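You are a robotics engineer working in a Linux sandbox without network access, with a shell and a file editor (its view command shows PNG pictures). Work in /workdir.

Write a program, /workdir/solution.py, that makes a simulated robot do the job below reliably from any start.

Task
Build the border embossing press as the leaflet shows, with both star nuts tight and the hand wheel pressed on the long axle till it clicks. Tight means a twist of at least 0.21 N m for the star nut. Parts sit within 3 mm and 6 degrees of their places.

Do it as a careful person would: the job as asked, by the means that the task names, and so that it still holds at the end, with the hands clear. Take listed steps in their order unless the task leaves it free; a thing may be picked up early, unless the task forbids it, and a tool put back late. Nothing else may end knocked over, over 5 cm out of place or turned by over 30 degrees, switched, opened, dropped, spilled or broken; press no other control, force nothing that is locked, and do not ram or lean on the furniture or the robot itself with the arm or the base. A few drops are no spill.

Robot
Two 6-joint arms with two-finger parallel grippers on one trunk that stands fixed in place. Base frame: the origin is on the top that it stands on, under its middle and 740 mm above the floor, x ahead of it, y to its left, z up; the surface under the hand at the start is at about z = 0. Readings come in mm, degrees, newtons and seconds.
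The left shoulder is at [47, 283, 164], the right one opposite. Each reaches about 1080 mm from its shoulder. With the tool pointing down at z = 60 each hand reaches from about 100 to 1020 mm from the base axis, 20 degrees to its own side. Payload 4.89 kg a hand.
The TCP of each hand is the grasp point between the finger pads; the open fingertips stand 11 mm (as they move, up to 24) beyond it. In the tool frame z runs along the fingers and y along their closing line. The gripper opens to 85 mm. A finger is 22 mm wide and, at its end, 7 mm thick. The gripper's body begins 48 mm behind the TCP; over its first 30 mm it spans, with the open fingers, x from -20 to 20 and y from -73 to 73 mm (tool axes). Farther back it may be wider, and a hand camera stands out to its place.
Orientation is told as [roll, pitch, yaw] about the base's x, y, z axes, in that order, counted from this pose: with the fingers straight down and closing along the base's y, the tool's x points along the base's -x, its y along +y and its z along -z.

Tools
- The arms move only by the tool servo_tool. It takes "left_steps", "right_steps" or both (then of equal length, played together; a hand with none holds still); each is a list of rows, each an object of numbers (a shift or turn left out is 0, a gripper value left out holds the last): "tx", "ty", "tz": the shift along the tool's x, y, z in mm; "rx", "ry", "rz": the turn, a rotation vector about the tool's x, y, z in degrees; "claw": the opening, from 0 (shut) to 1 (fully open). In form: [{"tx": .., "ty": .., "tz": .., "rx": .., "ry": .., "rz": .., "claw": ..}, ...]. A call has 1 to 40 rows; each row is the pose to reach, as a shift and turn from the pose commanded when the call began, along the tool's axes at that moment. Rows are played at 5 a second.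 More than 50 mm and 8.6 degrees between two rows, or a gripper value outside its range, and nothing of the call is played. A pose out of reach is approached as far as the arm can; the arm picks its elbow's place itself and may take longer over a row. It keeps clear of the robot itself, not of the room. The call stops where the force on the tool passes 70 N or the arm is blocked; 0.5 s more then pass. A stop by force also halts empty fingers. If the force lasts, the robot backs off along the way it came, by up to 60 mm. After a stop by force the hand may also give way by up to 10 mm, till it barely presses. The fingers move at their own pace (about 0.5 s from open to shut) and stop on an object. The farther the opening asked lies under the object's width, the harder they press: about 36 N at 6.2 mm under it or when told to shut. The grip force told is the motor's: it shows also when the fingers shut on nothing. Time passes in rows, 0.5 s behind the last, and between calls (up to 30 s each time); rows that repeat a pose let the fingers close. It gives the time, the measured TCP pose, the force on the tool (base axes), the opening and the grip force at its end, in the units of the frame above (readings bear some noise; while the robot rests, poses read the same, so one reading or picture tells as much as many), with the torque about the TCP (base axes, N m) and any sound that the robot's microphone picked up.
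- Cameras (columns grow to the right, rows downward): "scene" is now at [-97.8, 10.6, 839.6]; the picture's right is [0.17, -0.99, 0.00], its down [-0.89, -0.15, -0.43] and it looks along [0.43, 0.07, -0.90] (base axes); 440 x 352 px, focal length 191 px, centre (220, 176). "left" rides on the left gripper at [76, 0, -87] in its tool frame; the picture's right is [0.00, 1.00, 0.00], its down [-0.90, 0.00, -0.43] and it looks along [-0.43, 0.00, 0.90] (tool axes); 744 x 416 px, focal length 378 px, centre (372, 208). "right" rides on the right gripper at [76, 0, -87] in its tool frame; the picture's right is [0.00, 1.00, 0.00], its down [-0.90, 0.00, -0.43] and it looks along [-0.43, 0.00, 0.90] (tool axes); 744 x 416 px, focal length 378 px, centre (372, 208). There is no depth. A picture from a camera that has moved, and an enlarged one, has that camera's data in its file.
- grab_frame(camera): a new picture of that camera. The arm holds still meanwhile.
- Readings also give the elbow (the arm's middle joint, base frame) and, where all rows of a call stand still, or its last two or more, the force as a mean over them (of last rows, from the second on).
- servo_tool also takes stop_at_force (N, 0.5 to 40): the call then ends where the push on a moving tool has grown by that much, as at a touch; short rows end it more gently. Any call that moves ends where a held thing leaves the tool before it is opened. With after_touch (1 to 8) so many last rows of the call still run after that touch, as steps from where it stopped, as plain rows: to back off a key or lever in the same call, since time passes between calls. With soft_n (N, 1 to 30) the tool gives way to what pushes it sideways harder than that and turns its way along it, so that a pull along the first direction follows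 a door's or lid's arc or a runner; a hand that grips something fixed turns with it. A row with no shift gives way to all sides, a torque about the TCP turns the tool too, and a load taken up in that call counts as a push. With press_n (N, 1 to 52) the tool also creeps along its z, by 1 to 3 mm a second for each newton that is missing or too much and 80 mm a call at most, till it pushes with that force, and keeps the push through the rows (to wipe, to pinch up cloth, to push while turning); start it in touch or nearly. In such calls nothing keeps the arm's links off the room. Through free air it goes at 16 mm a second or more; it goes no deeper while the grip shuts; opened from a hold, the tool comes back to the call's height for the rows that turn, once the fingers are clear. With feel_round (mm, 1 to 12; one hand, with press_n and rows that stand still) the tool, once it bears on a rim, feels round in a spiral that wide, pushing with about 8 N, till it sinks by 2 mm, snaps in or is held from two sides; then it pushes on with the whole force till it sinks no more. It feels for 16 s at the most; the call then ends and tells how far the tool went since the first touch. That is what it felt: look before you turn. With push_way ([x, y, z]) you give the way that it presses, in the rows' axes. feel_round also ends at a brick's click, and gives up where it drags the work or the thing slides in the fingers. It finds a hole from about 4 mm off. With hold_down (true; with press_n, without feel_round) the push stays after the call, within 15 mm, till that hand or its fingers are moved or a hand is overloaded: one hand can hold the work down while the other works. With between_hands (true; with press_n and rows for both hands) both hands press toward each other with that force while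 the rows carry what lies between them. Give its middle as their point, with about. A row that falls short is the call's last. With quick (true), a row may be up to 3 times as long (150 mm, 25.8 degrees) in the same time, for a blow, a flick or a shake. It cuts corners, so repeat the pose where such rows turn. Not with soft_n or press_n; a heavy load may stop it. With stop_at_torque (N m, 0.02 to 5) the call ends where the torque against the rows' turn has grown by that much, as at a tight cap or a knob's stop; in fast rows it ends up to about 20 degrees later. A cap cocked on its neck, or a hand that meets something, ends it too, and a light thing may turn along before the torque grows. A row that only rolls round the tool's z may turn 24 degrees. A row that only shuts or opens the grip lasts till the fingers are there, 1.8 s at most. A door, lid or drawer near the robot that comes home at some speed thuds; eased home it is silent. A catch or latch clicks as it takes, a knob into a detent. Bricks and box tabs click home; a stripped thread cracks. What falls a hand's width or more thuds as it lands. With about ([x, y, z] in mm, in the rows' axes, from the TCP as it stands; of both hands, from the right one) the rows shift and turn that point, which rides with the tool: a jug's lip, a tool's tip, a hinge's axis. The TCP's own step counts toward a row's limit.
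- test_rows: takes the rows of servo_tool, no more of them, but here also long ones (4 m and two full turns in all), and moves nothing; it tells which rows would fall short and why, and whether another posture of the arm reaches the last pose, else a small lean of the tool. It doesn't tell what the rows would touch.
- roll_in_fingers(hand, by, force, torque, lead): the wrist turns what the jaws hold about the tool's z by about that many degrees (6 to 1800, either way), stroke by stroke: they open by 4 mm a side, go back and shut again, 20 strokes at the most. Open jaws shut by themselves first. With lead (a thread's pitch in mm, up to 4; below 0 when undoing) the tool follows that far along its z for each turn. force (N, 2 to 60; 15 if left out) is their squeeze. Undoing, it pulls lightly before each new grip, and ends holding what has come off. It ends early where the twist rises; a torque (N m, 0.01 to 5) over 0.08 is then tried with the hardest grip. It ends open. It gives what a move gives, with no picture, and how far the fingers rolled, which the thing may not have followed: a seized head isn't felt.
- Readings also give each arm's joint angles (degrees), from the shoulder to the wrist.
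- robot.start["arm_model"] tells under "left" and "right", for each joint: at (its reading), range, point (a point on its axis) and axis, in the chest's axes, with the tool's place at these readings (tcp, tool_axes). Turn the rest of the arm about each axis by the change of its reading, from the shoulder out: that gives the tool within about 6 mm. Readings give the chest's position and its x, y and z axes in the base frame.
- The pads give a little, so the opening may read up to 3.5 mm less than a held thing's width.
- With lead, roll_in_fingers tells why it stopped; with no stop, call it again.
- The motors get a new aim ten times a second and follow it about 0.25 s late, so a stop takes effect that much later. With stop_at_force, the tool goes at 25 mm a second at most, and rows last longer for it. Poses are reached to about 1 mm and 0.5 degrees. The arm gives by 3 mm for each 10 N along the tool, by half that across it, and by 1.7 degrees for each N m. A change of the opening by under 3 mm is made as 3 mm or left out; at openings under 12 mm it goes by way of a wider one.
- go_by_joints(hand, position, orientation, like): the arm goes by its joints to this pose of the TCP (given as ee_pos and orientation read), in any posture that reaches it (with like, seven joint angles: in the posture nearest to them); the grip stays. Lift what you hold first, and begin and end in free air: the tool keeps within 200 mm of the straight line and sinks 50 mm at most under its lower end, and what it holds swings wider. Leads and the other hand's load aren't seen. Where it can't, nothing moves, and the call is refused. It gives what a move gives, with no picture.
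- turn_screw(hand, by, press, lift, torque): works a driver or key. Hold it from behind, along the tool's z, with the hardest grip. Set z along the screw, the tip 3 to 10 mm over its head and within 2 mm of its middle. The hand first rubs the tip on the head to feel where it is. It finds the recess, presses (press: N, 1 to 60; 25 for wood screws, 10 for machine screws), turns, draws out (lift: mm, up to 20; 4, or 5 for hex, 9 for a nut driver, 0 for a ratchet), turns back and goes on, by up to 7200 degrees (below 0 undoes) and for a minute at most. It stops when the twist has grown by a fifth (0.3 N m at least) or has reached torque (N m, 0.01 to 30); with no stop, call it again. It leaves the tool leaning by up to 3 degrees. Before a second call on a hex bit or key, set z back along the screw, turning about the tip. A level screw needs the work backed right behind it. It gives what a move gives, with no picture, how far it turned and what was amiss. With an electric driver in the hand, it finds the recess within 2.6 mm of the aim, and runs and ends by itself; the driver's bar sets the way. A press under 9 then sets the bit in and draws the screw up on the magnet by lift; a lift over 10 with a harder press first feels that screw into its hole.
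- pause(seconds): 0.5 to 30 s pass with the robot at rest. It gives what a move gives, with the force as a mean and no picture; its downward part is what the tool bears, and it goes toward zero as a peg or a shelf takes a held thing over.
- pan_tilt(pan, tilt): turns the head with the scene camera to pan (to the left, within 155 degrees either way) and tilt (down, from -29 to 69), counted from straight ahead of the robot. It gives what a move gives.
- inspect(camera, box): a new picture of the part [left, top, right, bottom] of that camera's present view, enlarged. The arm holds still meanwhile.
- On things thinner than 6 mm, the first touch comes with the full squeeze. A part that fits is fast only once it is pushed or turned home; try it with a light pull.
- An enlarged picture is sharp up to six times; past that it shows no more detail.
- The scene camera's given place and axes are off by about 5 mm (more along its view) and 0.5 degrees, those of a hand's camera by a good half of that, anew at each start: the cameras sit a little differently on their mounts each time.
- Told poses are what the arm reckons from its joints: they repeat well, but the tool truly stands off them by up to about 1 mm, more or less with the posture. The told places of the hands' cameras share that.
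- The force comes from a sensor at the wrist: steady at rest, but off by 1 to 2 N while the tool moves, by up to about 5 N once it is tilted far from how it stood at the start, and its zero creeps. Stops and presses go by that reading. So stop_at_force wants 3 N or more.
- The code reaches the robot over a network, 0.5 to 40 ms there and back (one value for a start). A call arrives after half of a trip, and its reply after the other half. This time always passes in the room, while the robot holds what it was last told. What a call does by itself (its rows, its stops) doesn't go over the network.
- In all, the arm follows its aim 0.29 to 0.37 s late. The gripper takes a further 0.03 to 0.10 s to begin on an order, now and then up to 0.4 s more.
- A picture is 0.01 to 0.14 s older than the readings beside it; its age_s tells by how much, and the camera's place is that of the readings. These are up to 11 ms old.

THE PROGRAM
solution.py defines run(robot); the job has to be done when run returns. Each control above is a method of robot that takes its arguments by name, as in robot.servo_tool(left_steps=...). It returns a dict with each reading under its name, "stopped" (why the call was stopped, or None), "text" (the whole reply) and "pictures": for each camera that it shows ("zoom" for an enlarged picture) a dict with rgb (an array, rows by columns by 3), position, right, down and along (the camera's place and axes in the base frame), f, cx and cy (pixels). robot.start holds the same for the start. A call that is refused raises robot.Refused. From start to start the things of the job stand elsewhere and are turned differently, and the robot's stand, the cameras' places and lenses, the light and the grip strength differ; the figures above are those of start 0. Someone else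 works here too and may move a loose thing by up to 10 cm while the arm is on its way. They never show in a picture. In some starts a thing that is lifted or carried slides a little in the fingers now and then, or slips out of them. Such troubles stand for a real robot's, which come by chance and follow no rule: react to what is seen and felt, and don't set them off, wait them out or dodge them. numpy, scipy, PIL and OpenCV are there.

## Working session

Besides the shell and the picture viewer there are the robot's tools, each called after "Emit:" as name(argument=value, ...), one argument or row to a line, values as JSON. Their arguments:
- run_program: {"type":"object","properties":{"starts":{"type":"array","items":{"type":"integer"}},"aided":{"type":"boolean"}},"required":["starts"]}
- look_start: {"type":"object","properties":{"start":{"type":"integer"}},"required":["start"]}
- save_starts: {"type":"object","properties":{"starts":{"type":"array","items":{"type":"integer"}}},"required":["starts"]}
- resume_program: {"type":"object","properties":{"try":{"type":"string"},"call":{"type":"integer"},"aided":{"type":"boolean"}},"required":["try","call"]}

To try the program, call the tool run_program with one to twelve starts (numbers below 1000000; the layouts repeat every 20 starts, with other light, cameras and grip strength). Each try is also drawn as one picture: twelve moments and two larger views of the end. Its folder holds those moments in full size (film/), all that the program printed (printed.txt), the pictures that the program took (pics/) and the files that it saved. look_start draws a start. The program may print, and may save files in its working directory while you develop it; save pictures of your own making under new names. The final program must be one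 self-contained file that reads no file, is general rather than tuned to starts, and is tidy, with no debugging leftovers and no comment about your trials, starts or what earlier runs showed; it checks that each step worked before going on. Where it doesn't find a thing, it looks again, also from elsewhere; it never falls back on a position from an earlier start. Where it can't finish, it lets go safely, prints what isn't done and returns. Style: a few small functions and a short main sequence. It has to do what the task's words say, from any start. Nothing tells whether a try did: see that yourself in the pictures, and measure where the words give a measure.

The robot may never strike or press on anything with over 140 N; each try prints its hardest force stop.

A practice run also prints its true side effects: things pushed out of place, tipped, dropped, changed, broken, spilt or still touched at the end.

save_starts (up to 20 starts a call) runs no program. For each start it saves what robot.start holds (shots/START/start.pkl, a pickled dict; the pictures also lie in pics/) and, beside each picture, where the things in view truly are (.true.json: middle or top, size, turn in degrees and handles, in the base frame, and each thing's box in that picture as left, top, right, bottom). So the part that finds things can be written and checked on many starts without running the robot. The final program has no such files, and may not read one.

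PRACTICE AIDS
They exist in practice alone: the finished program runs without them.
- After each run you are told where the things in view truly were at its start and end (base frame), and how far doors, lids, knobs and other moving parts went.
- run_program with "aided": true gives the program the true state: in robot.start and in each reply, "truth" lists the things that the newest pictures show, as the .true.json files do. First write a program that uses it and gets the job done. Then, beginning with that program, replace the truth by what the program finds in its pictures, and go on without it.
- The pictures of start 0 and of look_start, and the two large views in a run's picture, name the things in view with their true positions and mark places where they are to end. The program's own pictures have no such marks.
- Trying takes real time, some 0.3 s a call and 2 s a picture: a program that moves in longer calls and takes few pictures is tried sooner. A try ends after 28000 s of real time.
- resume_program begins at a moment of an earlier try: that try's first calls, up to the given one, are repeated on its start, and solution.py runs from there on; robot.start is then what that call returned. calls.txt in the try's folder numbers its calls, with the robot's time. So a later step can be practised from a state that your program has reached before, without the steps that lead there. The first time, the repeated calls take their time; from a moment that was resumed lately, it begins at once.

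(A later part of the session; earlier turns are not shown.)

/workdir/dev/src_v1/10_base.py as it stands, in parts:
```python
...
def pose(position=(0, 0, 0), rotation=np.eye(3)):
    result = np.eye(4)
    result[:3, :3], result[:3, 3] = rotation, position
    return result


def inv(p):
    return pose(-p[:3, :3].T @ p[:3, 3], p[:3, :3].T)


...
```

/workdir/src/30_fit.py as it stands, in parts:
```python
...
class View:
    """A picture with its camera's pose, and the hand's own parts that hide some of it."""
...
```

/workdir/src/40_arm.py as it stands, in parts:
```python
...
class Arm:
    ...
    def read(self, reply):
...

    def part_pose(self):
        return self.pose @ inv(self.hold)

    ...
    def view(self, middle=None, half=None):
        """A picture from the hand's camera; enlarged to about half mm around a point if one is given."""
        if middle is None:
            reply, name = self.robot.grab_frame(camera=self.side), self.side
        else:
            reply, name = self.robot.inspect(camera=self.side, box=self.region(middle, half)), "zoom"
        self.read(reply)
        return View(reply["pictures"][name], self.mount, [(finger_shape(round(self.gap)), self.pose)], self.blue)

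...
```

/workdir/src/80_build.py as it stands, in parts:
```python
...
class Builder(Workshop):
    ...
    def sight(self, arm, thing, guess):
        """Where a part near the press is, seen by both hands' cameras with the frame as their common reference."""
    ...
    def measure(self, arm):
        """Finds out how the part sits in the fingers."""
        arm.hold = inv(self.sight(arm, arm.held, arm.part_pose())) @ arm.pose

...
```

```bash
            if abs(error).max() < 1.5:
                break
            self.measure(arm)
        return True

    def slide_in(self, arm, goal, way):
        """Slides the held part to its goal, wiggling it under a light push where it hangs; tells whether it is there."""
        def left():
            return difference(arm.part_pose(), goal)[:3] @ way

        push = {"press_n": 8, "push_way": (way @ arm.aim[:3, :3]).tolist()}
        for radius in (None, 0, 1.5, 2.5, 3.5):
            if radius:
                arm.play([shifted(arm.aim, by) for by in circle(radius, axis=way, sides=16)] + [arm.aim] * 2, **push)
            elif radius == 0:
                arm.play([arm.aim] * 2, feel_round=2.5, **push)
            arm.shift((left() + 3) * way, 5, stop_at_force=6)
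            note("in", radius, difference(goal, arm.part_pose()), arm.force)
            if left() > 1.3 and radius is None:
                self.measure(arm)
            if left() < 1.3:
                return True
        return False

    def insert(self, arm, goal, seat):
        """Carries the held part to its seat and slides it in: a nut up to its thread, the wheel up to its catch."""
        way = self.bench.frame[:3, :3] @ seat.way
        entry = shifted(goal, -(seat.depth + 5) * way)
        outside = shifted(entry, -seat.run_up * way)
        self.go(arm, outside @ arm.hold)
        self.watch(arm, entry)
        for _ in range(2):
            self.measure(arm)
            final = seat.kind.spun_like(goal, arm.part_pose()) @ arm.hold
            if room_to_release(arm, final, arm.gap + 1.5, self.obstacles(arm.held)) < -0.5:
                raise Trouble(f"the {seat.kind.name} has shifted in the fingers")
            if self.line_up(arm, entry, way) and self.slide_in(arm, shifted(goal, THREAD * (seat.kind is NUT) * Z), way):
                return
            arm.shift(difference(arm.part_pose(), outside)[:3] @ way * way, 5, stop_at_force=30)
        raise Trouble(f"the {seat.kind.name} doesn't go into its place")

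    def screw_down(self, arm, goal):
        """Runs the nut down its stud till the twist is reached, setting the hand upright now and then."""
        upright = pose(goal[:3, 3], swing(arm.pose[:3, 2], -Z) @ arm.pose[:3, :3])
        upright = shifted(upright, arm.hold[2, 3] * Z + (1, 1, 0) * (arm.part_pose() - goal)[:3, 3])
        turns_done, tight = 0, False
        while not tight and turns_done < THREAD / PITCH + 4:
            turns_done += max(0.5, arm.roll(720, force=15, torque=TWIST, lead=PITCH) / 360)
            tight = "torque" in (arm.stopped or "")
            note("rolled", turns_done, difference(upright, arm.pose), arm.stopped)
            arm.move(shifted(upright, max(0, THREAD - PITCH * turns_done) * Z), stop_at_force=15)
        if tight and turns_done < THREAD / PITCH - 2:
            arm.roll(-360 * min(5, turns_done + 1), force=30, lead=-PITCH)
            arm.shift(30 * Z, 5, stop_at_force=25)
            raise Trouble("the star nut has jammed on its stud")
        self.release(arm)
        if not tight:
            raise Trouble("the star nut doesn't take hold on its stud")

    def press_on(self, arm, way):
        """Pushes the wheel on, harder and harder, till it clicks; then eases off and lets go."""
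        def clicked():
            return "snap" in arm.sounds or "click" in arm.sounds

        rest = arm.force
        for _ in range(12):
            if not clicked() and (rest - arm.force) @ way < 45:
                arm.shift(2 * way)
                note("press", arm.force, arm.sounds)
        for _ in range(12):
            if (rest - arm.force) @ way > 4:
                arm.shift(-1.2 * way)
        if not clicked():
            arm.shift(-35 * way, 5, stop_at_force=30)
            raise Trouble("the hand wheel doesn't click")
        self.release(arm)

    def check(self, thing, seat):
        """Counts a part as built in if it is seen in its seat; tells whether it is."""
        seats = [thing.kind.spun_like(self.seat_pose(seat) @ alike, thing.pose) for alike in thing.kind.alike]
        errors = [(difference(place, thing.pose), place) for place in seats]
        error, place = min(errors, key=lambda pair: np.linalg.norm(pair[0]))
        thing.built_in = np.linalg.norm(error[:3]) < 2.2 and np.linalg.norm(error[3:]) < 4.5
        note("check", thing.kind.name, error, thing.built_in)
        return thing.built_in

    def install(self, seat):
        plan = self.fetch(seat)
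        if plan is None:
            return
        arm, thing = plan.arm, plan.arm.held
        arm.sounds = ""
        self.insert(arm, plan.goal, seat)
        if seat.kind is NUT:
            self.screw_down(arm, plan.goal)
        elif seat.kind is WHEEL:
            self.press_on(arm, self.bench.frame[:3, :3] @ seat.way)
        else:
            self.release(arm)
        thing.pose = self.sight(arm, thing, seat.kind.spun_like(plan.goal, thing.pose))
        if not self.check(thing, seat):
            self.examine(thing)
            if not self.check(thing, seat):
                raise Trouble(f"the {seat.kind.name} doesn't sit right")

    def free_hands(self):
        """Puts away what the hands hold, and looks for what has fallen out of them."""
        for arm in self.arms:
            if arm.held and arm.gap >= 5:
                self.put_away(arm)
            elif arm.held:
                thing, near, arm.held = arm.held, arm.part_pose()[:3, 3], None
                self.bench.things.remove(thing)
                arm.shift(max(0, 200 - arm.pose[2, 3]) * Z, 5, stop_at_force=15)
                self.find_missing(near)


def attempt(action, refusal, tries):
    """Carries out an action, if need be several times; tells whether it succeeded."""
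    for _ in range(tries):
        try:
            action()
            return True
        except (Trouble, refusal) as trouble:
            print(f"Hitch: {trouble}.")
    return False


def run(robot):
    robot = Counted(robot)  # dev
    builder, to_do = Builder(robot), list(SEATS)
    resume(builder, to_do)  # dev

    def next_step():
        builder.free_hands()
        builder.install(to_do[0])

    if builder.bench or attempt(builder.survey, robot.Refused, 2):
        while to_do and attempt(next_step, robot.Refused, 7):
            to_do.pop(0)
            save(builder, len(SEATS) - len(to_do))  # dev
        attempt(builder.free_hands, robot.Refused, 3)
    for arm in builder.arms:
        attempt(functools.partial(builder.park, arm), robot.Refused, 2)
    print("Not done: " + ", ".join(seat.kind.name for seat in to_do) if to_do else "The press is built.")
EOF
python3 - <<'EOF'
def sub(path, old, new, count=1):
    s=open(path).read(); assert old in s, (path, old); open(path,'w').write(s.replace(old,new,count))
p='/workdir/src/30_fit.py'
sub(p,'''        self.camera = self.told @ correction
''','''        self.mount = mount      # how the camera sits, relative to where it is told to be
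        self.shift = np.eye(4)  # a correction for this one picture
''')
sub(p,'picture, correction=np.eye(4), hand=(), blue=np.zeros(3))','picture, mount, hand, blue)')
sub(p,'''    @property
    def eye(self):''','''    @property
    def camera(self):
        return self.shift @ self.told @ self.mount

    @property
    def eye(self):''')
sub(p,'''    def rays(self, pixels):
        flat = (np.asarray(pixels, float) - self.centre) / self.focal
        return unit(np.concatenate([flat, np.ones_like(flat[..., :1])], axis=-1) @ self.camera[:3, :3].T)

    def on_level(self, pixels, height):
        rays = self.rays(pixels)
        return self.eye + rays * (height - self.eye[2]) / np.minimum(rays[..., 2:], -1e-3)

''','')
p='/workdir/src/35_search.py'
sub(p,'''def fit_frame(''','''def track(views, kind, guess, tool_axes, others):
    """The pose of a part that may have slid or pivoted between the pads since it was at the guess."""
    firmness = np.c_[np.zeros((3, 3)), np.diag([1.2, 0.4, 1.2]) @ tool_axes.T]
    pivoted = [turn(by * tool_axes[:, 1]) @ guess[:3, :3] for by in range(-48, 49, 8)]
    slid = search(views, kind, guess[:3, 3], pivoted, others, tries=2)
    kept, slid = (refine(views, kind.solid, start, others, prior=start, firmness=firmness) for start in (guess, slid))
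    (share_kept, _), (share_slid, _) = (agreement(views, kind.solid, place, others) for place in (kept, slid))
    place = slid if share_slid > max(share_kept + 0.06, 0.5) else kept
    return kind.spun_like(place, guess) if kind in ROLLERS else place


def fit_frame(''')
p='/workdir/src/40_arm.py'
sub(p,'''def looking(''','''def eye_of(tool):
    return (tool @ CAMERA)[:3, 3]


def looking(''')
p='/workdir/src/60_plan.py'
sub(p,'''def room(''','''def lies_on(upper, lower):
    """Whether lifting one part would lift another."""
    def apart(height):
        return distance(lower.kind.solid, shifted(lower.pose, height * Z), [(upper.kind.solid, upper.pose)])

    return min(apart(height) for height in (5, 10, 20)) < min(apart(0), 0) - 1.5


def room(''')
EOF
cat > dev/dbg.py <<'EOF'


import pickle, time, os
_CALLS=[0]; _T0=time.time()
def note(*a):
    def f(x):
        if isinstance(x,np.ndarray): return np.round(x,1).tolist()
        if isinstance(x,(float,np.floating)): return round(float(x),2)
        if isinstance(x,(tuple,list)): return [f(y) for y in x]
        return x
    with open('log.txt','a') as o: print(f'[{_CALLS[0]}]',*[f(x) for x in a],file=o,flush=True)
_print=print
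def print(*a,**k):
    if 'file' not in k: note('PRINT',*a)
    _print(*a,**k)
def keep(views,things,others=()):
    ims=[]
    for view in views:
        im=cv2.resize(view.rgb[:,:,::-1].copy(),(744,416)); k=744/view.size[0]
        for s,p in things:
            for u,v in view.project(visible_edges(view,s,p,[o for o in list(others)+things if o[0] is not s])[0]): cv2.circle(im,(int(((u+.5)*k-.5)*16),int(((v+.5)*k-.5)*16)),10,(0,255,0),-1,cv2.LINE_AA,4)
        ims.append(im[::-1,::-1])
    if ims: cv2.imwrite(f'k{_CALLS[0]:03d}.jpg',np.hstack(ims),[1,80])
_B=[None]
def state(w):
    b=w.bench
    return dict(calls=_CALLS[0],arms=[dict(mount=a.mount,blue=a.blue,hold=a.hold,foot=a.foot,held=a.held and b.things.index(a.held)) for a in w.arms],
        board=b.board,bare=np.packbits(b.bare),frame=b.frame,leaflet=b.fixed[-1][1],borders=[p for _,p in b.borders],things=[(t.kind.name,t.pose,t.built_in) for t in b.things])
def dump(views):
    pickle.dump(dict(state=state(_B[0]),views=[dict(told=v.told,mount=v.mount,focal=v.focal,centre=v.centre,png=cv2.imencode('.png',v.rgb)[1],blue=v.blue,tool=v.hand[0][1]) for v in views]),open(f'views_{_CALLS[0]}.pkl','wb'))
class Counted:
    def __init__(s,r): 
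        s.r=r; s.start=dict(r.start); s.Refused=r.Refused
        if len(s.start.get('pictures',{}))<3: s.start['pictures']=pickle.load(open('/workdir/shots/0/start.pkl','rb'))['pictures']
    def __getattr__(s,n):
        def call(**k):
            _CALLS[0]+=1; r=getattr(s.r,n)(**k)
            extra=[l for l in r['text'].split('\n') if not l.startswith(('clock','left_','right_','chest','head ','left joints','right joints')) and 'changed by as much' not in l and 'every row is in' not in l]
            if extra and n not in ('inspect','grab_frame'): note('  #',n,' / '.join(extra)[:130 if n=='test_rows' else 400])
            return r
        return call
def save(w,name):
    pickle.dump(state(w),open(f'state_{name}.pkl','wb')); note('SAVED',name,'real %.0f cpu %.0f'%(time.time()-_T0,time.process_time()))
def bench_of(st):
    b=Bench.__new__(Bench); K={k.name:k for k in NEEDED}
    b.bare=np.unpackbits(st['bare'])[:GRID[...,0].size].reshape(GRID.shape[:2])>0
    b.board,b.frame=st['board'],st['frame']; b.fixed=[(ARM_FOOT,pose(a['foot'])) for a in st['arms']]+[(LEAFLET,st['leaflet'])]; b.things=[]; b.borders=[(BORDER,p) for p in st['borders']]
    for n,p,i in st['things']: b.things.append(Thing(K[n],p)); b.things[-1].built_in=i
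    return b
def restore(w,path):
    st=pickle.load(open(path,'rb')); _CALLS[0]=st['calls']; b=w.bench=bench_of(st)
    for a,d in zip(w.arms,st['arms']): a.mount,a.blue,a.hold=d['mount'],d['blue'],d['hold']; a.held=None if d['held'] is None else b.things[d['held']]
RESUME=None
def resume(w,to_do):
    _B[0]=w
    if RESUME:
        restore(w,RESUME); del to_do[:sum(t.built_in for t in w.bench.things)]
EOF
cat > dev/build.sh <<'EOF'
#!/bin/bash
# build.sh [state.pkl]: dev build (optionally resuming); build.sh final: strips the dev lines
cd /workdir
if [ "$1" = final ]; then cat src/*.py | grep -vE '^\s*(note|keep|dump)\(|# dev$' | sed 's/builder.bench or attempt/attempt/' > solution.py
else cat src/*.py dev/dbg.py > solution.py; [ -n "$1" ] && echo "RESUME='/workdir/$1'" >> solution.py; fi
python3 -m py_compile solution.py && wc -l solution.py
EOF
dev/build.sh; python3 -m pyflakes solution.py 2>&1 | head; python3 -c "
import solution as s; print(len(s.FRAME.planes[0]), s.FRAME.radius)"
```

```text
1726 solution.py
python3.13: No module named pyflakes
114 135.68651936627464
```

Emit:
run_program(
  starts=[0,1,7,2],
)

```text
start 0: the program crashed; ended at 5 s after 5 calls; force stops 0; side effects: none; picture: runs/021_start0/film.png
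truly, at the start (base frame, mm): brass block middle [290.0, 185.0, 17.0], turned -93.0 degrees; brass block middle [310.0, -106.0, 17.0], turned 79.0 degrees; white block middle [269.0, -58.0, 24.0], turned -64.0 degrees; white block middle [283.0, -160.0, 24.0], turned 161.0 degrees; black block middle [223.0, 291.0, 22.0], turned 176.0 degrees; black block middle [200.0, -195.0, 22.0], turned 129.0 degrees; rubber roller middle [440.0, 256.0, 24.0], turned 180.0 degrees; pattern roller middle [370.0, 265.0, 24.0], turned -180.0 degrees; top plate middle [440.0, -175.0, 21.0], turned -90.0 degrees; feed tray middle [330.0, -286.0, 34.0], turned 6.0 degrees; feed tray middle [300.0, 384.0, 34.0], turned -19.0 degrees; hand wheel middle [251.0, -294.0, 32.0], turned -141.0 degrees; star nut middle [469.0, -44.0, 17.0], turned -40.0 degrees; star nut middle [416.0, -289.0, 17.0], turned 39.0 degrees; press leaflet middle [624.0, 102.0, 133.0], turned -91.0 degrees; teal ribbon reel middle [670.0, -450.0, 10.0], turned 90.0 degrees
truly, at the end (base frame, mm): brass block middle [290.0, 185.0, 17.0], turned -93.0 degrees; brass block middle [310.0, -106.0, 17.0], turned 79.0 degrees; white block middle [269.0, -58.0, 24.0], turned -64.0 degrees; white block middle [283.0, -160.0, 24.0], turned 161.0 degrees; black block middle [223.0, 291.0, 22.0], turned 176.0 degrees; black block middle [200.0, -195.0, 22.0], turned 129.0 degrees; rubber roller middle [440.0, 256.0, 24.0], turned 180.0 degrees; pattern roller middle [370.0, 265.0, 24.0], turned -180.0 degrees; top plate middle [440.0, -175.0, 21.0], turned -90.0 degrees; feed tray middle [330.0, -286.0, 34.0], turned 6.0 degrees; feed tray middle [300.0, 384.0, 34.0], turned -19.0 degrees; hand wheel middle [251.0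, -294.0, 32.0], turned -141.0 degrees; star nut middle [416.0, -289.0, 17.0], turned 39.0 degrees; napkin middle [381.0, 611.0, 27.0], its own corners [[279.0, 717.0, 45.0], [317.0, 580.0, 0.0], [472.0, 515.0, 8.0], [531.0, 596.0, 15.0]], 23% lying open; gold ribbon reel middle [646.0, -554.0, 30.0], turned 90.0 degrees; pink ribbon reel middle [650.0, -550.0, 10.0], turned 90.0 degrees
Traceback (most recent call last):
  File "solution.py", line 1662, in run
    if builder.bench or attempt(builder.survey, robot.Refused, 2):
                        ~~~~~~~^^^^^^^^^^^^^^^^^^^^^^^^^^^^^^^^^^
  File "solution.py", line 1646, in attempt
    action()
    ~~~~~~^^
  File "solution.py", line 1298, in survey
    views = self.find_bench()
  File "solution.py", line 1273, in find_bench
    views += self.overview([(x, side * y, 0) for side in both(1) for y in ys], 470, yaw)
             ~~~~~~~~~~~~~^^^^^^^^^^^^^^^^^^^^^^^^^^^^^^^^^^^^^^^^^^^^^^^^^^^^^^^^^^^^^^
  File "solution.py", line 1250, in overview
    views.append(arm.view())
                 ~~~~~~~~^^
  File "solution.py", line 709, in view
    self.read(reply)
    ~~~~~~~~~^^^^^^^
  File "solution.py", line 595, in read
    angles = reply[self.side + "_orientation"]
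             ~~~~~^^^^^^^^^^^^^^^^^^^^^^^^^^^^
KeyError: 'left_orientation'

start 1: the program crashed; ended at 5 s after 5 calls; force stops 0; side effects: none; picture: runs/021_start1/film.png
truly, at the start (base frame, mm): white block middle [206.0, 149.0, 24.0], turned -37.0 degrees; white block middle [238.0, -125.0, 24.0], turned -40.0 degrees; black block middle [161.0, 231.0, 19.0], turned -83.0 degrees; rubber roller middle [440.0, 206.0, 24.0], turned 180.0 degrees; pattern roller middle [370.0, 215.0, 24.0], turned -180.0 degrees; top plate middle [440.0, -225.0, 21.0], turned -90.0 degrees; feed tray middle [360.0, -371.0, 34.0], turned 143.0 degrees; feed tray middle [436.0, 380.0, 34.0], turned 146.0 degrees; hand wheel middle [251.0, -344.0, 32.0], turned -141.0 degrees; press leaflet middle [633.0, -15.0, 133.0], turned -90.0 degrees; press frame middle [355.0, 0.0, 70.0], turned -90.0 degrees; teal ribbon reel middle [670.0, -500.0, 10.0], turned 90.0 degrees; blue project board middle [335.0, 0.0, 9.0], turned -90.0 degrees; gold ribbon reel middle [646.0, -604.0, 30.0], turned 90.0 degrees
truly, at the end (base frame, mm): brass block middle [290.0, 135.0, 17.0], turned -93.0 degrees; white block middle [206.0, 149.0, 24.0], turned -37.0 degrees; white block middle [238.0, -125.0, 24.0], turned -40.0 degrees; black block middle [161.0, 231.0, 19.0], turned -83.0 degrees; rubber roller middle [440.0, 206.0, 24.0], turned 180.0 degrees; pattern roller middle [370.0, 215.0, 24.0], turned -180.0 degrees; top plate middle [440.0, -225.0, 21.0], turned -90.0 degrees; feed tray middle [360.0, -371.0, 34.0], turned 143.0 degrees; feed tray middle [436.0, 380.0, 34.0], turned 146.0 degrees; star nut middle [370.0, -152.0, 17.0], turned -14.0 degrees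; star nut middle [365.0, -268.0, 17.0], turned -95.0 degrees; napkin middle [380.0, 561.0, 27.0], its own corners [[279.0, 667.0, 45.0], [317.0, 530.0, 0.0], [472.0, 466.0, 8.0], [531.0, 547.0, 15.0]], 23% lying open; gold ribbon reel middle [646.0, -604.0, 30.0], turned 90.0 degrees; pink ribbon reel middle [650.0, -600.0, 10.0], turned 90.0 degrees; teal ribbon reel middle [670.0, -500.0, 10.0], turned 90.0 degrees
Traceback (most recent call last):
  File "solution.py", line 1662, in run
    if builder.bench or attempt(builder.survey, robot.Refused, 2):
                        ~~~~~~~^^^^^^^^^^^^^^^^^^^^^^^^^^^^^^^^^^
  File "solution.py", line 1646, in attempt
    action()
    ~~~~~~^^
  File "solution.py", line 1298, in survey
    views = self.find_bench()
  File "solution.py", line 1273, in find_bench
    views += self.overview([(x, side * y, 0) for side in both(1) for y in ys], 470, yaw)
             ~~~~~~~~~~~~~^^^^^^^^^^^^^^^^^^^^^^^^^^^^^^^^^^^^^^^^^^^^^^^^^^^^^^^^^^^^^^
  File "solution.py", line 1250, in overview
    views.append(arm.view())
                 ~~~~~~~~^^
  File "solution.py", line 709, in view
    self.read(reply)
    ~~~~~~~~~^^^^^^^
  File "solution.py", line 595, in read
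    angles = reply[self.side + "_orientation"]
             ~~~~~^^^^^^^^^^^^^^^^^^^^^^^^^^^^
KeyError: 'left_orientation'

start 7: the program crashed; ended at 6 s after 5 calls; force stops 0; side effects: none; picture: runs/021_start7/film.png
truly, at the start (base frame, mm): brass block middle [324.0, -158.0, 17.0], turned 71.0 degrees; white block middle [219.0, 82.0, 24.0], turned 46.0 degrees; black block middle [188.0, -229.0, 13.0], turned 34.0 degrees; rubber roller middle [440.0, 406.0, 24.0], turned 180.0 degrees; pattern roller middle [370.0, 415.0, 24.0], turned -180.0 degrees; top plate middle [440.0, -25.0, 21.0], turned -90.0 degrees; feed tray middle [417.0, -182.0, 34.0], turned 95.0 degrees; feed tray middle [543.0, 521.0, 21.0], turned -79.0 degrees; hand wheel middle [251.0, -144.0, 32.0], turned -141.0 degrees; star nut middle [377.0, 87.0, 17.0], turned -157.0 degrees; star nut middle [328.0, -108.0, 17.0], turned 176.0 degrees; press leaflet middle [619.0, 154.0, 133.0], turned -89.0 degrees; napkin middle [381.0, 761.0, 27.0], its own corners [[279.0, 867.0, 45.0], [317.0, 730.0, 0.0], [472.0, 665.0, 8.0], [531.0, 746.0, 15.0]], 23% lying open; press frame middle [355.0, 200.0, 70.0], turned -90.0 degrees; blue project board middle [335.0, 200.0, 9.0], turned -90.0 degrees; teal ribbon reel middle [670.0, -300.0, 10.0], turned 90.0 degrees
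truly, at the end (base frame, mm): brass block middle [290.0, 335.0, 17.0], turned -93.0 degrees; brass block middle [324.0, -158.0, 17.0], turned 71.0 degrees; white block middle [215.0, 391.0, 24.0], turned -58.0 degrees; white block middle [219.0, 82.0, 24.0], turned 46.0 degrees; black block middle [271.0, 532.0, 22.0], turned 24.0 degrees; black block middle [188.0, -229.0, 13.0], turned 34.0 degrees; rubber roller middle [440.0, 406.0, 24.0], turned 180.0 degrees; pattern roller middle [370.0, 415.0, 24.0], turned -180.0 degrees; top plate middle [440.0, -25.0, 21.0], turned -90.0 degrees; feed tray middle [417.0, -182.0, 34.0], turned 95.0 degrees; feed tray middle [543.0, 521.0, 21.0], turned -79.0 degrees; hand wheel middle [251.0, -144.0, 32.0], turned -141.0 degrees; star nut middle [377.0, 87.0, 17.0], turned -157.0 degrees; star nut middle [328.0, -108.0, 17.0], turned 176.0 degrees; press frame middle [355.0, 200.0, 70.0], turned -90.0 degrees; gold ribbon reel middle [646.0, -404.0, 30.0], turned 90.0 degrees
Traceback (most recent call last):
  File "solution.py", line 1662, in run
    if builder.bench or attempt(builder.survey, robot.Refused, 2):
                        ~~~~~~~^^^^^^^^^^^^^^^^^^^^^^^^^^^^^^^^^^
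  File "solution.py", line 1646, in attempt
    action()
    ~~~~~~^^
  File "solution.py", line 1298, in survey
    views = self.find_bench()
  File "solution.py", line 1273, in find_bench
    views += self.overview([(x, side * y, 0) for side in both(1) for y in ys], 470, yaw)
             ~~~~~~~~~~~~~^^^^^^^^^^^^^^^^^^^^^^^^^^^^^^^^^^^^^^^^^^^^^^^^^^^^^^^^^^^^^^
  File "solution.py", line 1250, in overview
    views.append(arm.view())
                 ~~~~~~~~^^
  File "solution.py", line 709, in view
    self.read(reply)
    ~~~~~~~~~^^^^^^^
  File "solution.py", line 595, in read
    angles = reply[self.side + "_orientation"]
             ~~~~~^^^^^^^^^^^^^^^^^^^^^^^^^^^^
KeyError: 'left_orientation'

start 2: the program crashed; ended at 5 s after 5 calls; force stops 0; side effects: none; picture: runs/021_start2/film.png
truly, at the start (base frame, mm): brass block middle [522.0, 346.0, 11.0], turned 28.0 degrees; brass block middle [448.0, -277.0, 17.0], turned 7.0 degrees; white block middle [193.0, 227.0, 24.0], turned -49.0 degrees; white block middle [198.0, -68.0, 24.0], turned 49.0 degrees; black block middle [265.0, 261.0, 22.0], turned -17.0 degrees; black block middle [195.0, -169.0, 22.0], turned 53.0 degrees; rubber roller middle [440.0, 256.0, 24.0], turned 180.0 degrees; pattern roller middle [370.0, 265.0, 24.0], turned -180.0 degrees; top plate middle [440.0, -175.0, 21.0], turned -90.0 degrees; feed tray middle [356.0, -336.0, 34.0], turned -70.0 degrees; feed tray middle [331.0, 420.0, 34.0], turned 10.0 degrees; hand wheel middle [251.0, -294.0, 32.0], turned -141.0 degrees; star nut middle [343.0, -198.0, 17.0], turned 89.0 degrees; press leaflet middle [621.0, 71.0, 133.0], turned -91.0 degrees; teal ribbon reel middle [670.0, -450.0,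 10.0], turned 90.0 degrees; gold ribbon reel middle [646.0, -554.0, 30.0], turned 90.0 degrees
truly, at the end (base frame, mm): brass block middle [522.0, 346.0, 11.0], turned 28.0 degrees; brass block middle [448.0, -277.0, 17.0], turned 7.0 degrees; white block middle [193.0, 227.0, 24.0], turned -49.0 degrees; white block middle [198.0, -68.0, 24.0], turned 49.0 degrees; black block middle [265.0, 261.0, 22.0], turned -17.0 degrees; black block middle [195.0, -169.0, 22.0], turned 53.0 degrees; rubber roller middle [440.0, 256.0, 24.0], turned 180.0 degrees; pattern roller middle [370.0, 265.0, 24.0], turned -180.0 degrees; top plate middle [440.0, -175.0, 21.0], turned -90.0 degrees; feed tray middle [356.0, -336.0, 34.0], turned -70.0 degrees; feed tray middle [331.0, 420.0, 34.0], turned 10.0 degrees; hand wheel middle [251.0, -294.0, 32.0], turned -141.0 degrees; star nut middle [343.0, -198.0, 17.0], turned 89.0 degrees; napkin middle [381.0, 611.0, 27.0], its own corners [[279.0, 717.0, 45.0], [317.0, 580.0, 0.0], [472.0, 515.0, 8.0], [531.0, 596.0, 15.0]], 23% lying open; gold ribbon reel middle [646.0, -554.0, 30.0], turned 90.0 degrees; pink ribbon reel middle [650.0, -550.0, 10.0], turned 90.0 degrees
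Traceback (most recent call last):
  File "solution.py", line 1662, in run
    if builder.bench or attempt(builder.survey, robot.Refused, 2):
                        ~~~~~~~^^^^^^^^^^^^^^^^^^^^^^^^^^^^^^^^^^
  File "solution.py", line 1646, in attempt
    action()
    ~~~~~~^^
  File "solution.py", line 1298, in survey
    views = self.find_bench()
  File "solution.py", line 1273, in find_bench
    views += self.overview([(x, side * y, 0) for side in both(1) for y in ys], 470, yaw)
             ~~~~~~~~~~~~~^^^^^^^^^^^^^^^^^^^^^^^^^^^^^^^^^^^^^^^^^^^^^^^^^^^^^^^^^^^^^^
  File "solution.py", line 1250, in overview
    views.append(arm.view())
                 ~~~~~~~~^^
  File "solution.py", line 709, in view
    self.read(reply)
    ~~~~~~~~~^^^^^^^
  File "solution.py", line 595, in read
    angles = reply[self.side + "_orientation"]
             ~~~~~^^^^^^^^^^^^^^^^^^^^^^^^^^^^
KeyError: 'left_orientation'
```

```bash
cd /workdir && cat > dev/ed.py <<'EOF'
def sub(path, old, new, count=1):
    path='/workdir/src/'+path if '/' not in path else path
    s=open(path).read(); assert old in s, (path, old); open(path,'w').write(s.replace(old,new,count))
def between(path, start, end, new):
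    path='/workdir/src/'+path if '/' not in path else path
    s=open(path).read(); a=s.index(start); b=s.index(end,a+1) if end else len(s); open(path,'w').write(s[:a]+new+s[b:])
EOF
python3 - <<'EOF'
exec(open('/workdir/dev/ed.py').read())
sub('40_arm.py','''        self.read(reply)
        return View(''','''        return View(''')
sub('40_arm.py','''    def part_pose(self):''','''    def feel(self):
        self.read(self.robot.pause(seconds=0.5))

    def part_pose(self):''')
sub('80_build.py','''        arm.hold = inv(self.sight(''','''        arm.feel()
        arm.hold = inv(self.sight(''')
EOF
dev/build.sh
```

```text
1729 solution.py
```

Emit:
run_program(
  starts=[1],
)

```text
start 1: the program ran to its end; ended at 693 s after 669 calls; force stops 0; side effects: none; picture: runs/022_start1/film.png
truly, at the start (base frame, mm): white block middle [206.0, 149.0, 24.0], turned -37.0 degrees; white block middle [238.0, -125.0, 24.0], turned -40.0 degrees; black block middle [161.0, 231.0, 19.0], turned -83.0 degrees; rubber roller middle [440.0, 206.0, 24.0], turned 180.0 degrees; pattern roller middle [370.0, 215.0, 24.0], turned -180.0 degrees; top plate middle [440.0, -225.0, 21.0], turned -90.0 degrees; feed tray middle [360.0, -371.0, 34.0], turned 143.0 degrees; feed tray middle [436.0, 380.0, 34.0], turned 146.0 degrees; hand wheel middle [251.0, -344.0, 32.0], turned -141.0 degrees; press leaflet middle [633.0, -15.0, 133.0], turned -90.0 degrees; press frame middle [355.0, 0.0, 70.0], turned -90.0 degrees; teal ribbon reel middle [670.0, -500.0, 10.0], turned 90.0 degrees; blue project board middle [335.0, 0.0, 9.0], turned -90.0 degrees; gold ribbon reel middle [646.0, -604.0, 30.0], turned 90.0 degrees
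truly, at the end (base frame, mm): brass block middle [355.0, 53.0, 47.0], turned -90.0 degrees; brass block middle [355.0, -53.0, 47.0], turned -90.0 degrees; white block middle [355.0, 53.0, 70.0], turned -90.0 degrees; white block middle [355.0, -53.0, 70.0], turned -90.0 degrees; black block middle [355.0, 53.0, 98.0], turned 90.0 degrees; black block middle [224.0, -446.0, 11.0], turned 36.0 degrees; rubber roller middle [355.0, -9.0, 55.0], turned -180.0 degrees; pattern roller middle [355.0, 0.0, 85.0], turned -180.0 degrees; top plate middle [440.0, -225.0, 21.0], turned -90.0 degrees; feed tray middle [360.0, -371.0, 34.0], turned 143.0 degrees; feed tray middle [436.0, 380.0, 34.0], turned 146.0 degrees; star nut middle [370.0, -152.0, 17.0], turned -14.0 degrees; star nut middle [365.0, -268.0, 17.0], turned -95.0 degrees; napkin middle [380.0, 561.0, 27.0], its own corners [[279.0, 667.0, 45.0], [317.0, 530.0, 0.0], [472.0, 466.0, 8.0], [531.0, 547.0, 15.0]], 23% lying open; gold ribbon reel middle [646.0, -604.0, 30.0], turned 90.0 degrees; patterned paper pad middle [615.0, 640.0, 5.0], turned -83.0 degrees
Hitch: the black block was not where it had been.
Hitch: the right hand has no clear way to [ 350. -223.   71.].
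Hitch: the right hand has no clear way to [ 350. -223.   71.].
Hitch: the right hand has no clear way to [ 350. -223.   71.].
Hitch: the right hand has no clear way to [ 350. -223.   71.].
Hitch: the right hand has no clear way to [ 350. -223.   71.].
Hitch: the right hand has no clear way to [ 350. -223.   71.].
Hitch: the right hand has no clear way to [ 350. -223.   71.].
Hitch: the right hand has no clear way to [ 350. -223.   71.].
Hitch: the right hand has no clear way to [ 350. -223.   71.].
Hitch: the right hand has no clear way to [ 350. -223.   71.].
Not done: black block, feed tray, feed tray, top plate, star nut, star nut, hand wheel
```

```bash
cd /workdir; cat > dev/lg.sh <<'EOF'
#!/bin/bash
# lg.sh run [from [to]]: the log without the routine lines
f=$(ls -d /workdir/runs/$1*/ | head -1)log.txt
awk -v a=${2:-0} -v b=${3:-99999} '{n=substr($1,2)+0; if(n>=a&&n<=b) print}' $f | grep -vE '  frame |  part |  error ' | sed 's/; the commanded pose.*//; s/, / /g; s/\.0\b//g' | cut -c1-${W:-190} | uniq -f1
EOF
chmod +x dev/lg.sh; dev/lg.sh 022 | head -150
```

```text
[30] mount left 4 [0.6 0.1 -1 0.1 -0.2 0.1] frame [354.8 -0.1 9.2 -0.1 0.1 -0]
[44] mount right 4 [0.2 -1.4 2.8 0.1 -0.2 0.1] frame [354.6 -0.1 8.9 -0.1 0 -0.1]
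[66] found top plate 0.82 [439.6 -225.1 22.4] [-0 -1 -0]
[66] found brass block 0.78 [289.7 -134.6 18.6] [2 2 2]
[66] found feed tray 0.79 [434.9 380.1 34.1] [1 -1 56]
[66] found feed tray 0.79 [360.3 -370.7 34.8] [-0 -2 53]
[66] found black block 0.8 [177.7 -449.9 13.6] [0 1 90]
[66] found star nut 0.76 [369.7 -151.7 18] [4 0 25]
[66] found star nut 0.75 [364.5 -267.4 18.2] [5 3 -4]
[66] found white block 0.74 [237.7 -124.6 25.2] [-1 0 50]
[66] found pattern roller 0.73 [369.3 214.8 21.9] [1 20 -0]
[66] found hand wheel 0.74 [250.3 -344.2 32.5] [-2 2 0]
[66] found rubber roller 0.71 [440 215 22.3] [0 40 0]
[66] found brass block 0.69 [288.8 134.7 19] [1 2 -3]
[66] found white block 0.69 [205 149.2 24.6] [-1 0 53]
[66] doubt [160.1 231.2 17.6] ['black block'] 0.64
[74] found black block 0.74 [161.1 231 17] [1 -22 6]
[80] examined brass block 2 0.91 [1.1 0.2 -3.2]
[80] check brass block [-64.8 81.5 -31.2 0.4 -0.4 -3] False
[83] hover left 21 [-4 0 21.3] [0 -0 -3] 37 [-0 0.1 0.3 -0.7 0.2 -0.1] [0.89 217.32]
[85] down [0.3 -0.2 0.2 0.2 -0.2 0.3] [0.5 0.3 -0.2] None
[86] shut 20.7 [0 0.4 0.1]
[100] in None [0.3 -0.3 -0.4 -0.1 -0.2 0.2] [-0.4 0.1 0.9]
[104] check brass block [0.3 -0.6 -0.6 0 -0.2 -0.1] True
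[104] SAVED 1 real 175 cpu 99
[112] examined white block 2 0.93 [-0.1 -0.4 -1.3]
[112] examined brass block 2 0.91 [0.1 -0.4 -1.8]
[112] check brass block [-64.9 -81.6 -30.4 -0.1 -0.2 2.9] False
[115] hover right 21 [4 0 19.3] [-0 -0 3] 37 [-0 0.1 0.1 0.1 0 0] [0.79 219.93]
[117] down [0.6 0.5 0.8 0 -0.4 -0.1] [-0.3 0.3 0.9] None
[118] shut 20.7 [-0.9 0.1 1]
[133] in None [-0.2 -0 -0.2 0.2 0 -0] [0 0.2 1]
[137] check brass block [-0.2 -0.2 -0.9 -0 -0.2 -0.1] True
[137] SAVED 2 real 213 cpu 109
[146] examined rubber roller 2 0.66 [-0.1 0.3 1.2]
[146] check rubber roller [85.2 215.3 -31 -0.5 0 0.1] False
[149] hover left 29 [0 0 16.6] [4 -5 -90] 45 [0.2 0.1 -0 0.5 -0 -0.1] [0.64 358.2]
[151] down [-1.1 -0.3 0.4 -0.1 0 0.2] [-0.2 0.4 0.8] None
[152] shut 28.8 [1.4 0.5 1]
[168] in None [0.2 0.2 -0.7 -0.2 -0.1 0.3] [-1.2 1.1 1.3]
[172] check rubber roller [0.3 0.4 -0.9 -0.7 0 0.1] True
[172] SAVED 3 real 243 cpu 115
[181] examined white block 2 0.82 [0.8 -0.3 -1.1]
[181] check white block [-149 95.5 -46.5 -0.2 0.1 52.7] False
[184] hover left 21 [0 0 19.3] [-0 0 53] 37 [-0.1 0 0 -0 0 -0] [0.93 227.32]
[186] down [-0.2 -0.1 -0 0.1 0.1 0.3] [-0.8 0.7 0.8] None
[187] shut 20.7 [-0.5 0.5 0.2]
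[203] in None [0.6 -0.7 -0.5 0.1 -0.2 0.1] [-0.4 1.1 1.4]
[207] check white block [0.4 -0.8 -0.5 -0 0.1 0] True
[207] SAVED 4 real 280 cpu 121
[217] examined white block 2 0.94 [-0 -0 -0]
[217] check white block [-117.1 -71.5 -46.2 0.2 0.1 49.6] False
[220] hover right 21 [0 0 19.3] [0 0 49] 37 [0 0 0.1 -0 -0 0] [0.96 227.36]
[222] down [0.4 0.5 0.8 0.3 -0 -0.2] [-0.4 -0.3 0.5] None
[223] shut 21.3 [-0.4 -0.3 0.7]
[240] in None [0.6 0.6 -0.1 -0.2 0.2 -0.3] [-0.8 -0.1 1.3]
[244] check white block [0.2 0.5 -0.5 -0.1 -0.1 -0.2] True
[244] SAVED 5 real 318 cpu 127
[253] examined pattern roller 2 0.71 [1 0.3 1]
[253] check pattern roller [15.6 215.1 -61.8 -0.1 0 0.1] False
[256] hover left 29 [0 0 16.6] [2 -2 -90] 45 [0.1 -0 -0.2 0.1 -0 -0.1] [0.71 332.65]
[258] down [-0.7 0.8 -0.3 0.1 -0 0.4] [-0.8 0.1 0.8] None
[259] shut 29.1 [-0.9 -1.2 1.5]
[276] in None [-0.1 -0.4 -0.6 -0.1 0.1 0.3] [-0.7 0.1 -2.6]
[280] check pattern roller [0.7 -0.2 -1 -0.4 0 0.1] True
[280] SAVED 6 real 350 cpu 132
[288] examined black block 2 0.53 [0.1 -0.3 0.3]
[288] missing ['black block']
[297] doubt [160.2 230.9 18.5] ['black block'] 0.63
[303] doubt [41.7 13.5 20] ['black block'] 0
[304]   # test_rows left hand would fall short: row 13 14 (row 13: the arm would meet the robot's body; short by 14 mm and 5 degrees; no clear po
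[308]   # test_rows left hand would fall short: row 15 16 17 18 (row 15: the arm would meet the robot's body; short by 14 mm and 5 degrees; no 
[309]   # test_rows left hand would fall short: row 17 18 19 20 21 22 (row 17: the arm would meet the robot's body; short by 5 mm and 2 degre
[310]   # test_rows left hand would fall short: row 22 23 24 25 26 (row 22: the arm would meet the robot's body; short by 14 mm and 0 degrees;
[311]   # test_rows left hand would fall short: row 19 20 (row 19: the arm would meet the robot's body; short by 27 mm and 3 degrees; no clear po
[312]   # test_rows left hand would fall short: row 19 20 (row 19: the arm would meet the robot's body; short by 26 mm and 3 degrees; no clear po
[313]   # test_rows left hand would fall short: row 19 20 (row 19: the arm would meet the robot's body; short by 25 mm and 3 degrees; no clear po
[314]   # test_rows left hand would fall short: row 21 22 23 24 (row 21: the arm would meet the robot's body; short by 20 mm and 2 degrees; no 
[315]   # test_rows left hand would fall short: row 23 24 25 26 27 28 (row 23: the arm would meet the robot's body; short by 5 mm and 1 degre
[316]   # test_rows left hand would fall short: row 26 27 28 29 30 (row 26: the arm would meet the robot's body; short by 14 mm and 0 degrees;
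[317]   # test_rows left hand would fall short: row 13 14 (row 13: the arm would meet the robot's body; short by 14 mm and 5 degrees; no clear po
[321]   # test_rows left hand would fall short: row 15 16 17 18 (row 15: the arm would meet the robot's body; short by 14 mm and 5 degrees; no 
[322]   # test_rows left hand would fall short: row 17 18 19 20 21 22 (row 17: the arm would meet the robot's body; short by 5 mm and 2 degre
[323]   # test_rows left hand would fall short: row 22 23 24 25 26 (row 22: the arm would meet the robot's body; short by 14 mm and 0 degrees;
[324]   # test_rows left hand would fall short: row 19 20 (row 19: the arm would meet the robot's body; short by 27 mm and 3 degrees; no clear po
[325]   # test_rows left hand would fall short: row 19 20 (row 19: the arm would meet the robot's body; short by 26 mm and 3 degrees; no clear po
[326]   # test_rows left hand would fall short: row 19 20 (row 19: the arm would meet the robot's body; short by 25 mm and 3 degrees; no clear po
[327]   # test_rows left hand would fall short: row 21 22 23 24 (row 21: the arm would meet the robot's body; short by 20 mm and 2 degrees; no 
[328]   # test_rows left hand would fall short: row 23 24 25 26 27 28 (row 23: the arm would meet the robot's body; short by 5 mm and 1 degre
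[329]   # test_rows left hand would fall short: row 26 27 28 29 30 (row 26: the arm would meet the robot's body; short by 14 mm and 0 degrees;
[333]   # test_rows left hand would fall short: row 3 4 5 6 7 8 9 10 11 12 13 14 15 16 17 18 19 (row 3: the arm would meet the robot's
[337]   # test_rows left hand would fall short: row 5 6 7 8 9 10 11 12 13 14 15 16 17 18 19 20 21 22 23 (row 5: the arm would meet t
[338]   # test_rows left hand would fall short: row 10 11 12 13 14 15 16 17 18 19 20 21 22 23 24 25 26 27 (row 10: the arm would meet
[339]   # test_rows left hand would fall short: row 18 19 20 21 22 23 24 25 26 27 28 29 30 (row 18: the arm would meet the robot's body; s
[340]   # test_rows left hand would fall short: row 22 23 (row 22: the arm would meet the robot's body; short by 12 mm and 2 degrees; no clear po
[341]   # test_rows left hand would fall short: row 24 25 26 27 (row 24: the arm would meet the robot's body; short by 7 mm and 1 degrees; no c
[342]   # test_rows left hand would fall short: row 28 29 30 (row 28: the arm would meet the robot's body; short by 24 mm and 0 degrees; no clea
[343]   # test_rows left hand would fall short: row 28 29 30 (row 28: the arm would meet the robot's body; short by 22 mm and 0 degrees; no clea
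[344]   # test_rows left hand would fall short: row 3 4 5 6 7 8 9 10 11 12 13 14 15 16 17 18 19 (row 3: the arm would meet the robot's
[348]   # test_rows left hand would fall short: row 5 6 7 8 9 10 11 12 13 14 15 16 17 18 19 20 21 22 23 (row 5: the arm would meet t
[349]   # test_rows left hand would fall short: row 10 11 12 13 14 15 16 17 18 19 20 21 22 23 24 25 26 27 (row 10: the arm would meet
[350]   # test_rows left hand would fall short: row 18 19 20 21 22 23 24 25 26 27 28 29 30 (row 18: the arm would meet the robot's body; s
[351]   # test_rows left hand would fall short: row 22 23 (row 22: the arm would meet the robot's body; short by 12 mm and 2 degrees; no clear po
[352]   # test_rows left hand would fall short: row 24 25 26 27 (row 24: the arm would meet the robot's body; short by 7 mm and 1 degrees; no c
[353]   # test_rows left hand would fall short: row 28 29 30 (row 28: the arm would meet the robot's body; short by 24 mm and 0 degrees; no clea
[354]   # test_rows left hand would fall short: row 28 29 30 (row 28: the arm would meet the robot's body; short by 22 mm and 0 degrees; no clea
[355]   # test_rows left hand would fall short: row 3 4 5 6 7 8 9 10 11 12 13 14 15 (row 3: the arm would meet the robot's body; short by 
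[359]   # test_rows left hand would fall short: row 5 6 7 8 9 10 11 12 13 14 15 16 17 18 19 20 (row 5: the arm would meet the robot's b
[360]   # test_rows left hand would fall short: row 8 9 10 11 12 13 14 15 16 17 18 19 20 21 22 23 (row 8: the arm would meet the robot'
[361]   # test_rows left hand would fall short: row 11 12 13 14 15 16 17 18 19 20 21 22 23 24 25 26 27 (row 11: the arm would meet the
[362]   # test_rows left hand would fall short: row 21 22 23 24 (row 21: the arm would meet the robot's body; short by 32 mm and 3 degrees; no 
[363]   # test_rows left hand would fall short: row 23 24 25 26 27 28 29 (row 23: the arm would meet the robot's body; short by 27 mm and 3 
[364]   # test_rows left hand would fall short: row 23 24 25 26 27 28 29 30 (row 23: the arm would meet the robot's body; short by 20 mm and 
[365]   # test_rows left hand would fall short: row 23 24 25 26 27 28 29 30 (row 23: the arm would meet the robot's body; short by 50 mm and 
[366]   # test_rows left hand would fall short: row 3 4 5 6 7 8 9 10 11 12 13 14 15 (row 3: the arm would meet the robot's body; short by 
[370]   # test_rows left hand would fall short: row 5 6 7 8 9 10 11 12 13 14 15 16 17 18 19 20 (row 5: the arm would meet the robot's b
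[371]   # test_rows left hand would fall short: row 8 9 10 11 12 13 14 15 16 17 18 19 20 21 22 23 (row 8: the arm would meet the robot'
[372]   # test_rows left hand would fall short: row 11 12 13 14 15 16 17 18 19 20 21 22 23 24 25 26 27 (row 11: the arm would meet the
[373]   # test_rows left hand would fall short: row 21 22 23 24 (row 21: the arm would meet the robot's body; short by 32 mm and 3 degrees; no 
[374]   # test_rows left hand would fall short: row 23 24 25 26 27 28 29 (row 23: the arm would meet the robot's body; short by 27 mm and 3 
[375]   # test_rows left hand would fall short: row 23 24 25 26 27 28 29 30 (row 23: the arm would meet the robot's body; short by 20 mm and 
[376]   # test_rows left hand would fall short: row 23 24 25 26 27 28 29 30 (row 23: the arm would meet the robot's body; short by 50 mm and 
[379] doubt [42.9 -57.8 20] ['black block'] 0
[389] missing ['black block']
[412] doubt [159.8 231.2 17.3] ['black block'] 0.61
[420] found black block 0.81 [161.1 230.9 17.6] [1 -22 6]
[420] PRINT Hitch: the black block was not where it had been.
[426] examined black block 2 0.84 [-0 0.3 -0.3]
[426] check black block [-193.8 177.8 -80.7 1.5 -22.1 6.6] False
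[429]   # test_rows right hand would fall short: row 19 20 21 22 23 (row 19: the arm would meet the other arm; short by 16 mm and 0 degrees; n
[431]   # test_rows right hand would fall short: row 19 20 21 22 23 24 25 (row 19: the arm would meet the other arm; short by 18 mm and 0 de
[432]   # test_rows right hand would fall short: row 18 19 20 21 22 23 24 25 26 (row 18: the arm would meet the other arm; short by 12 mm an
[433]   # test_rows right hand would fall short: row 19 20 21 22 23 24 25 26 27 (row 19: the arm would meet the other arm; short by 30 mm an
[434]   # test_rows right hand would fall short: row 19 20 21 22 23 24 25 26 27 28 29 (row 19: the arm would meet the other arm; short by 28
[435]   # test_rows right hand would fall short: row 20 21 22 23 24 25 26 27 28 29 30 (row 20: the arm would meet the other arm; short by 34
[436]   # test_rows right hand would fall short: row 22 23 24 25 26 27 28 29 30 (row 22: the arm would meet the other arm; short by 13 mm an
[437]   # test_rows right hand would fall short: row 22 23 24 25 26 27 28 29 30 (row 22: the arm would meet the other arm; short by 34 mm an
[438]   # test_rows right hand would fall short: row 21 22 23 24 25 26 27 28 29 30 (row 21: the arm would meet the other arm; short by 13 m
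[439]   # test_rows right hand would fall short: row 21 22 23 24 25 26 27 28 29 30 (row 21: the arm would meet the other arm; short by 19 m
[440]   # test_rows right hand would fall short: row 19 20 21 22 23 (row 19: the arm would meet the other arm; short by 16 mm and 0 degrees; n
[442]   # test_rows right hand would fall short: row 19 20 21 22 23 24 25 (row 19: the arm would meet the other arm; short by 18 mm and 0 de
[443]   # test_rows right hand would fall short: row 18 19 20 21 22 23 24 25 26 (row 18: the arm would meet the other arm; short by 12 mm an
[444]   # test_rows right hand would fall short: row 19 20 21 22 23 24 25 26 27 (row 19: the arm would meet the other arm; short by 30 mm an
[445]   # test_rows right hand would fall short: row 19 20 21 22 23 24 25 26 27 28 29 (row 19: the arm would meet the other arm; short by 28
[446]   # test_rows right hand would fall short: row 20 21 22 23 24 25 26 27 28 29 30 (row 20: the arm would meet the other arm; short by 34
[447]   # test_rows right hand would fall short: row 22 23 24 25 26 27 28 29 30 (row 22: the arm would meet the other arm; short by 13 mm an
[448]   # test_rows right hand would fall short: row 22 23 24 25 26 27 28 29 30 (row 22: the arm would meet the other arm; short by 34 mm an
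[449]   # test_rows right hand would fall short: row 21 22 23 24 25 26 27 28 29 30 (row 21: the arm would meet the other arm; short by 13 m
[450]   # test_rows right hand would fall short: row 21 22 23 24 25 26 27 28 29 30 (row 21: the arm would meet the other arm; short by 19 m
[451]   # test_rows right hand would fall short: row 25 26 27 28 29 (row 25: the arm would meet the other arm; short by 24 mm and 5 degrees; n
```

```bash
cd /workdir && cat > dev/lg.sh <<'EOF'
#!/bin/bash
# lg.sh run [from [to]]: the log without the routine lines
f=$(ls -d /workdir/runs/$1*/ | head -1)log.txt
awk -v a=${2:-0} -v b=${3:-99999} '{n=substr($1,2)+0; if(n>=a&&n<=b) print}' $f | grep -vE "${X:-  frame |  part |  error }" | sed -E 's/; the commanded pose.*//; s/, / /g; s/\.0\b//g; s/# test_rows (left|right).*\(row [0-9]+: ([^;]*).*/# test \1 \2/' | cut -c1-${W:-190} | uniq -c -f1 | sed -E 's/^ +1 //; s/^ +([0-9]+) /\1x /'
EOF
dev/lg.sh 022 451; python3 -c "
import cv2,numpy as np,glob
fs=['runs/022_start1/k288.jpg','runs/022_start1/k426.jpg']
cv2.imwrite('view/a.png',np.vstack([cv2.imread(f) for f in fs]))"; ls runs/022_start1/ | tr '\n' ' '
```

```text
176x [451]   # test right the arm would meet the other arm
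[629] hover left 21 [-12.6 0 21.9] [-12 -0 -173] 37 [-0.1 -0 0.1 -0.2 0.2 -0] [0.92 141.5]
[631] down [0.7 -0.1 0.1 -0.1 -0.2 0.2] [-0.4 0.4 0.8] None
[632] shut 21.3 [-0.7 0.6 0.9]
[648] in None [0.3 0.3 -0.4 -0.1 -0.2 0.1] [0.8 1.4 1.5]
[652] check black block [0.1 -0.2 -0.6 -0.1 -0 0.2] True
[652] SAVED 7 real 528 cpu 188
[660] examined black block 1 0.91 [-0.4 -0.5 -2.2]
[660] check black block [-177.4 -396.9 -86.8 -0.2 -0 -89.9] False
[663] hover right 34 [0 -15.5 18.9] [47 0 174] 50 [0.9 0.6 1.2 -0.1 0 0.1] [0.96 184.79]
[665] down [-0.2 -0.2 0.3 0.1 0.3 0] [0.1 -0.4 0.6] None
[666] shut 33.9 [0.3 -0.4 0.3]
10x [667] PRINT Hitch: the right hand has no clear way to [ 350. -223.   71.].
[669] PRINT Not done: black block feed tray feed tray top plate star nut star nut hand wheel
calls.txt film film.png k080.jpg k083.jpg k094.jpg k098.jpg k104.jpg k112.jpg k115.jpg k126.jpg k132.jpg k137.jpg k146.jpg k149.jpg k160.jpg k167.jpg k172.jpg k181.jpg k184.jpg k196.jpg k202.jpg k207.jpg k217.jpg k220.jpg k231.jpg k236.jpg k244.jpg k253.jpg k256.jpg k267.jpg k274.jpg k280.jpg k288.jpg k426.jpg k629.jpg k640.jpg k646.jpg k652.jpg k660.jpg k663.jpg log.txt pics printed.txt solution.py state_1.pkl state_2.pkl state_3.pkl state_4.pkl state_5.pkl state_6.pkl state_7.pkl views_297.pkl views_412.pkl views_66.pkl 
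```

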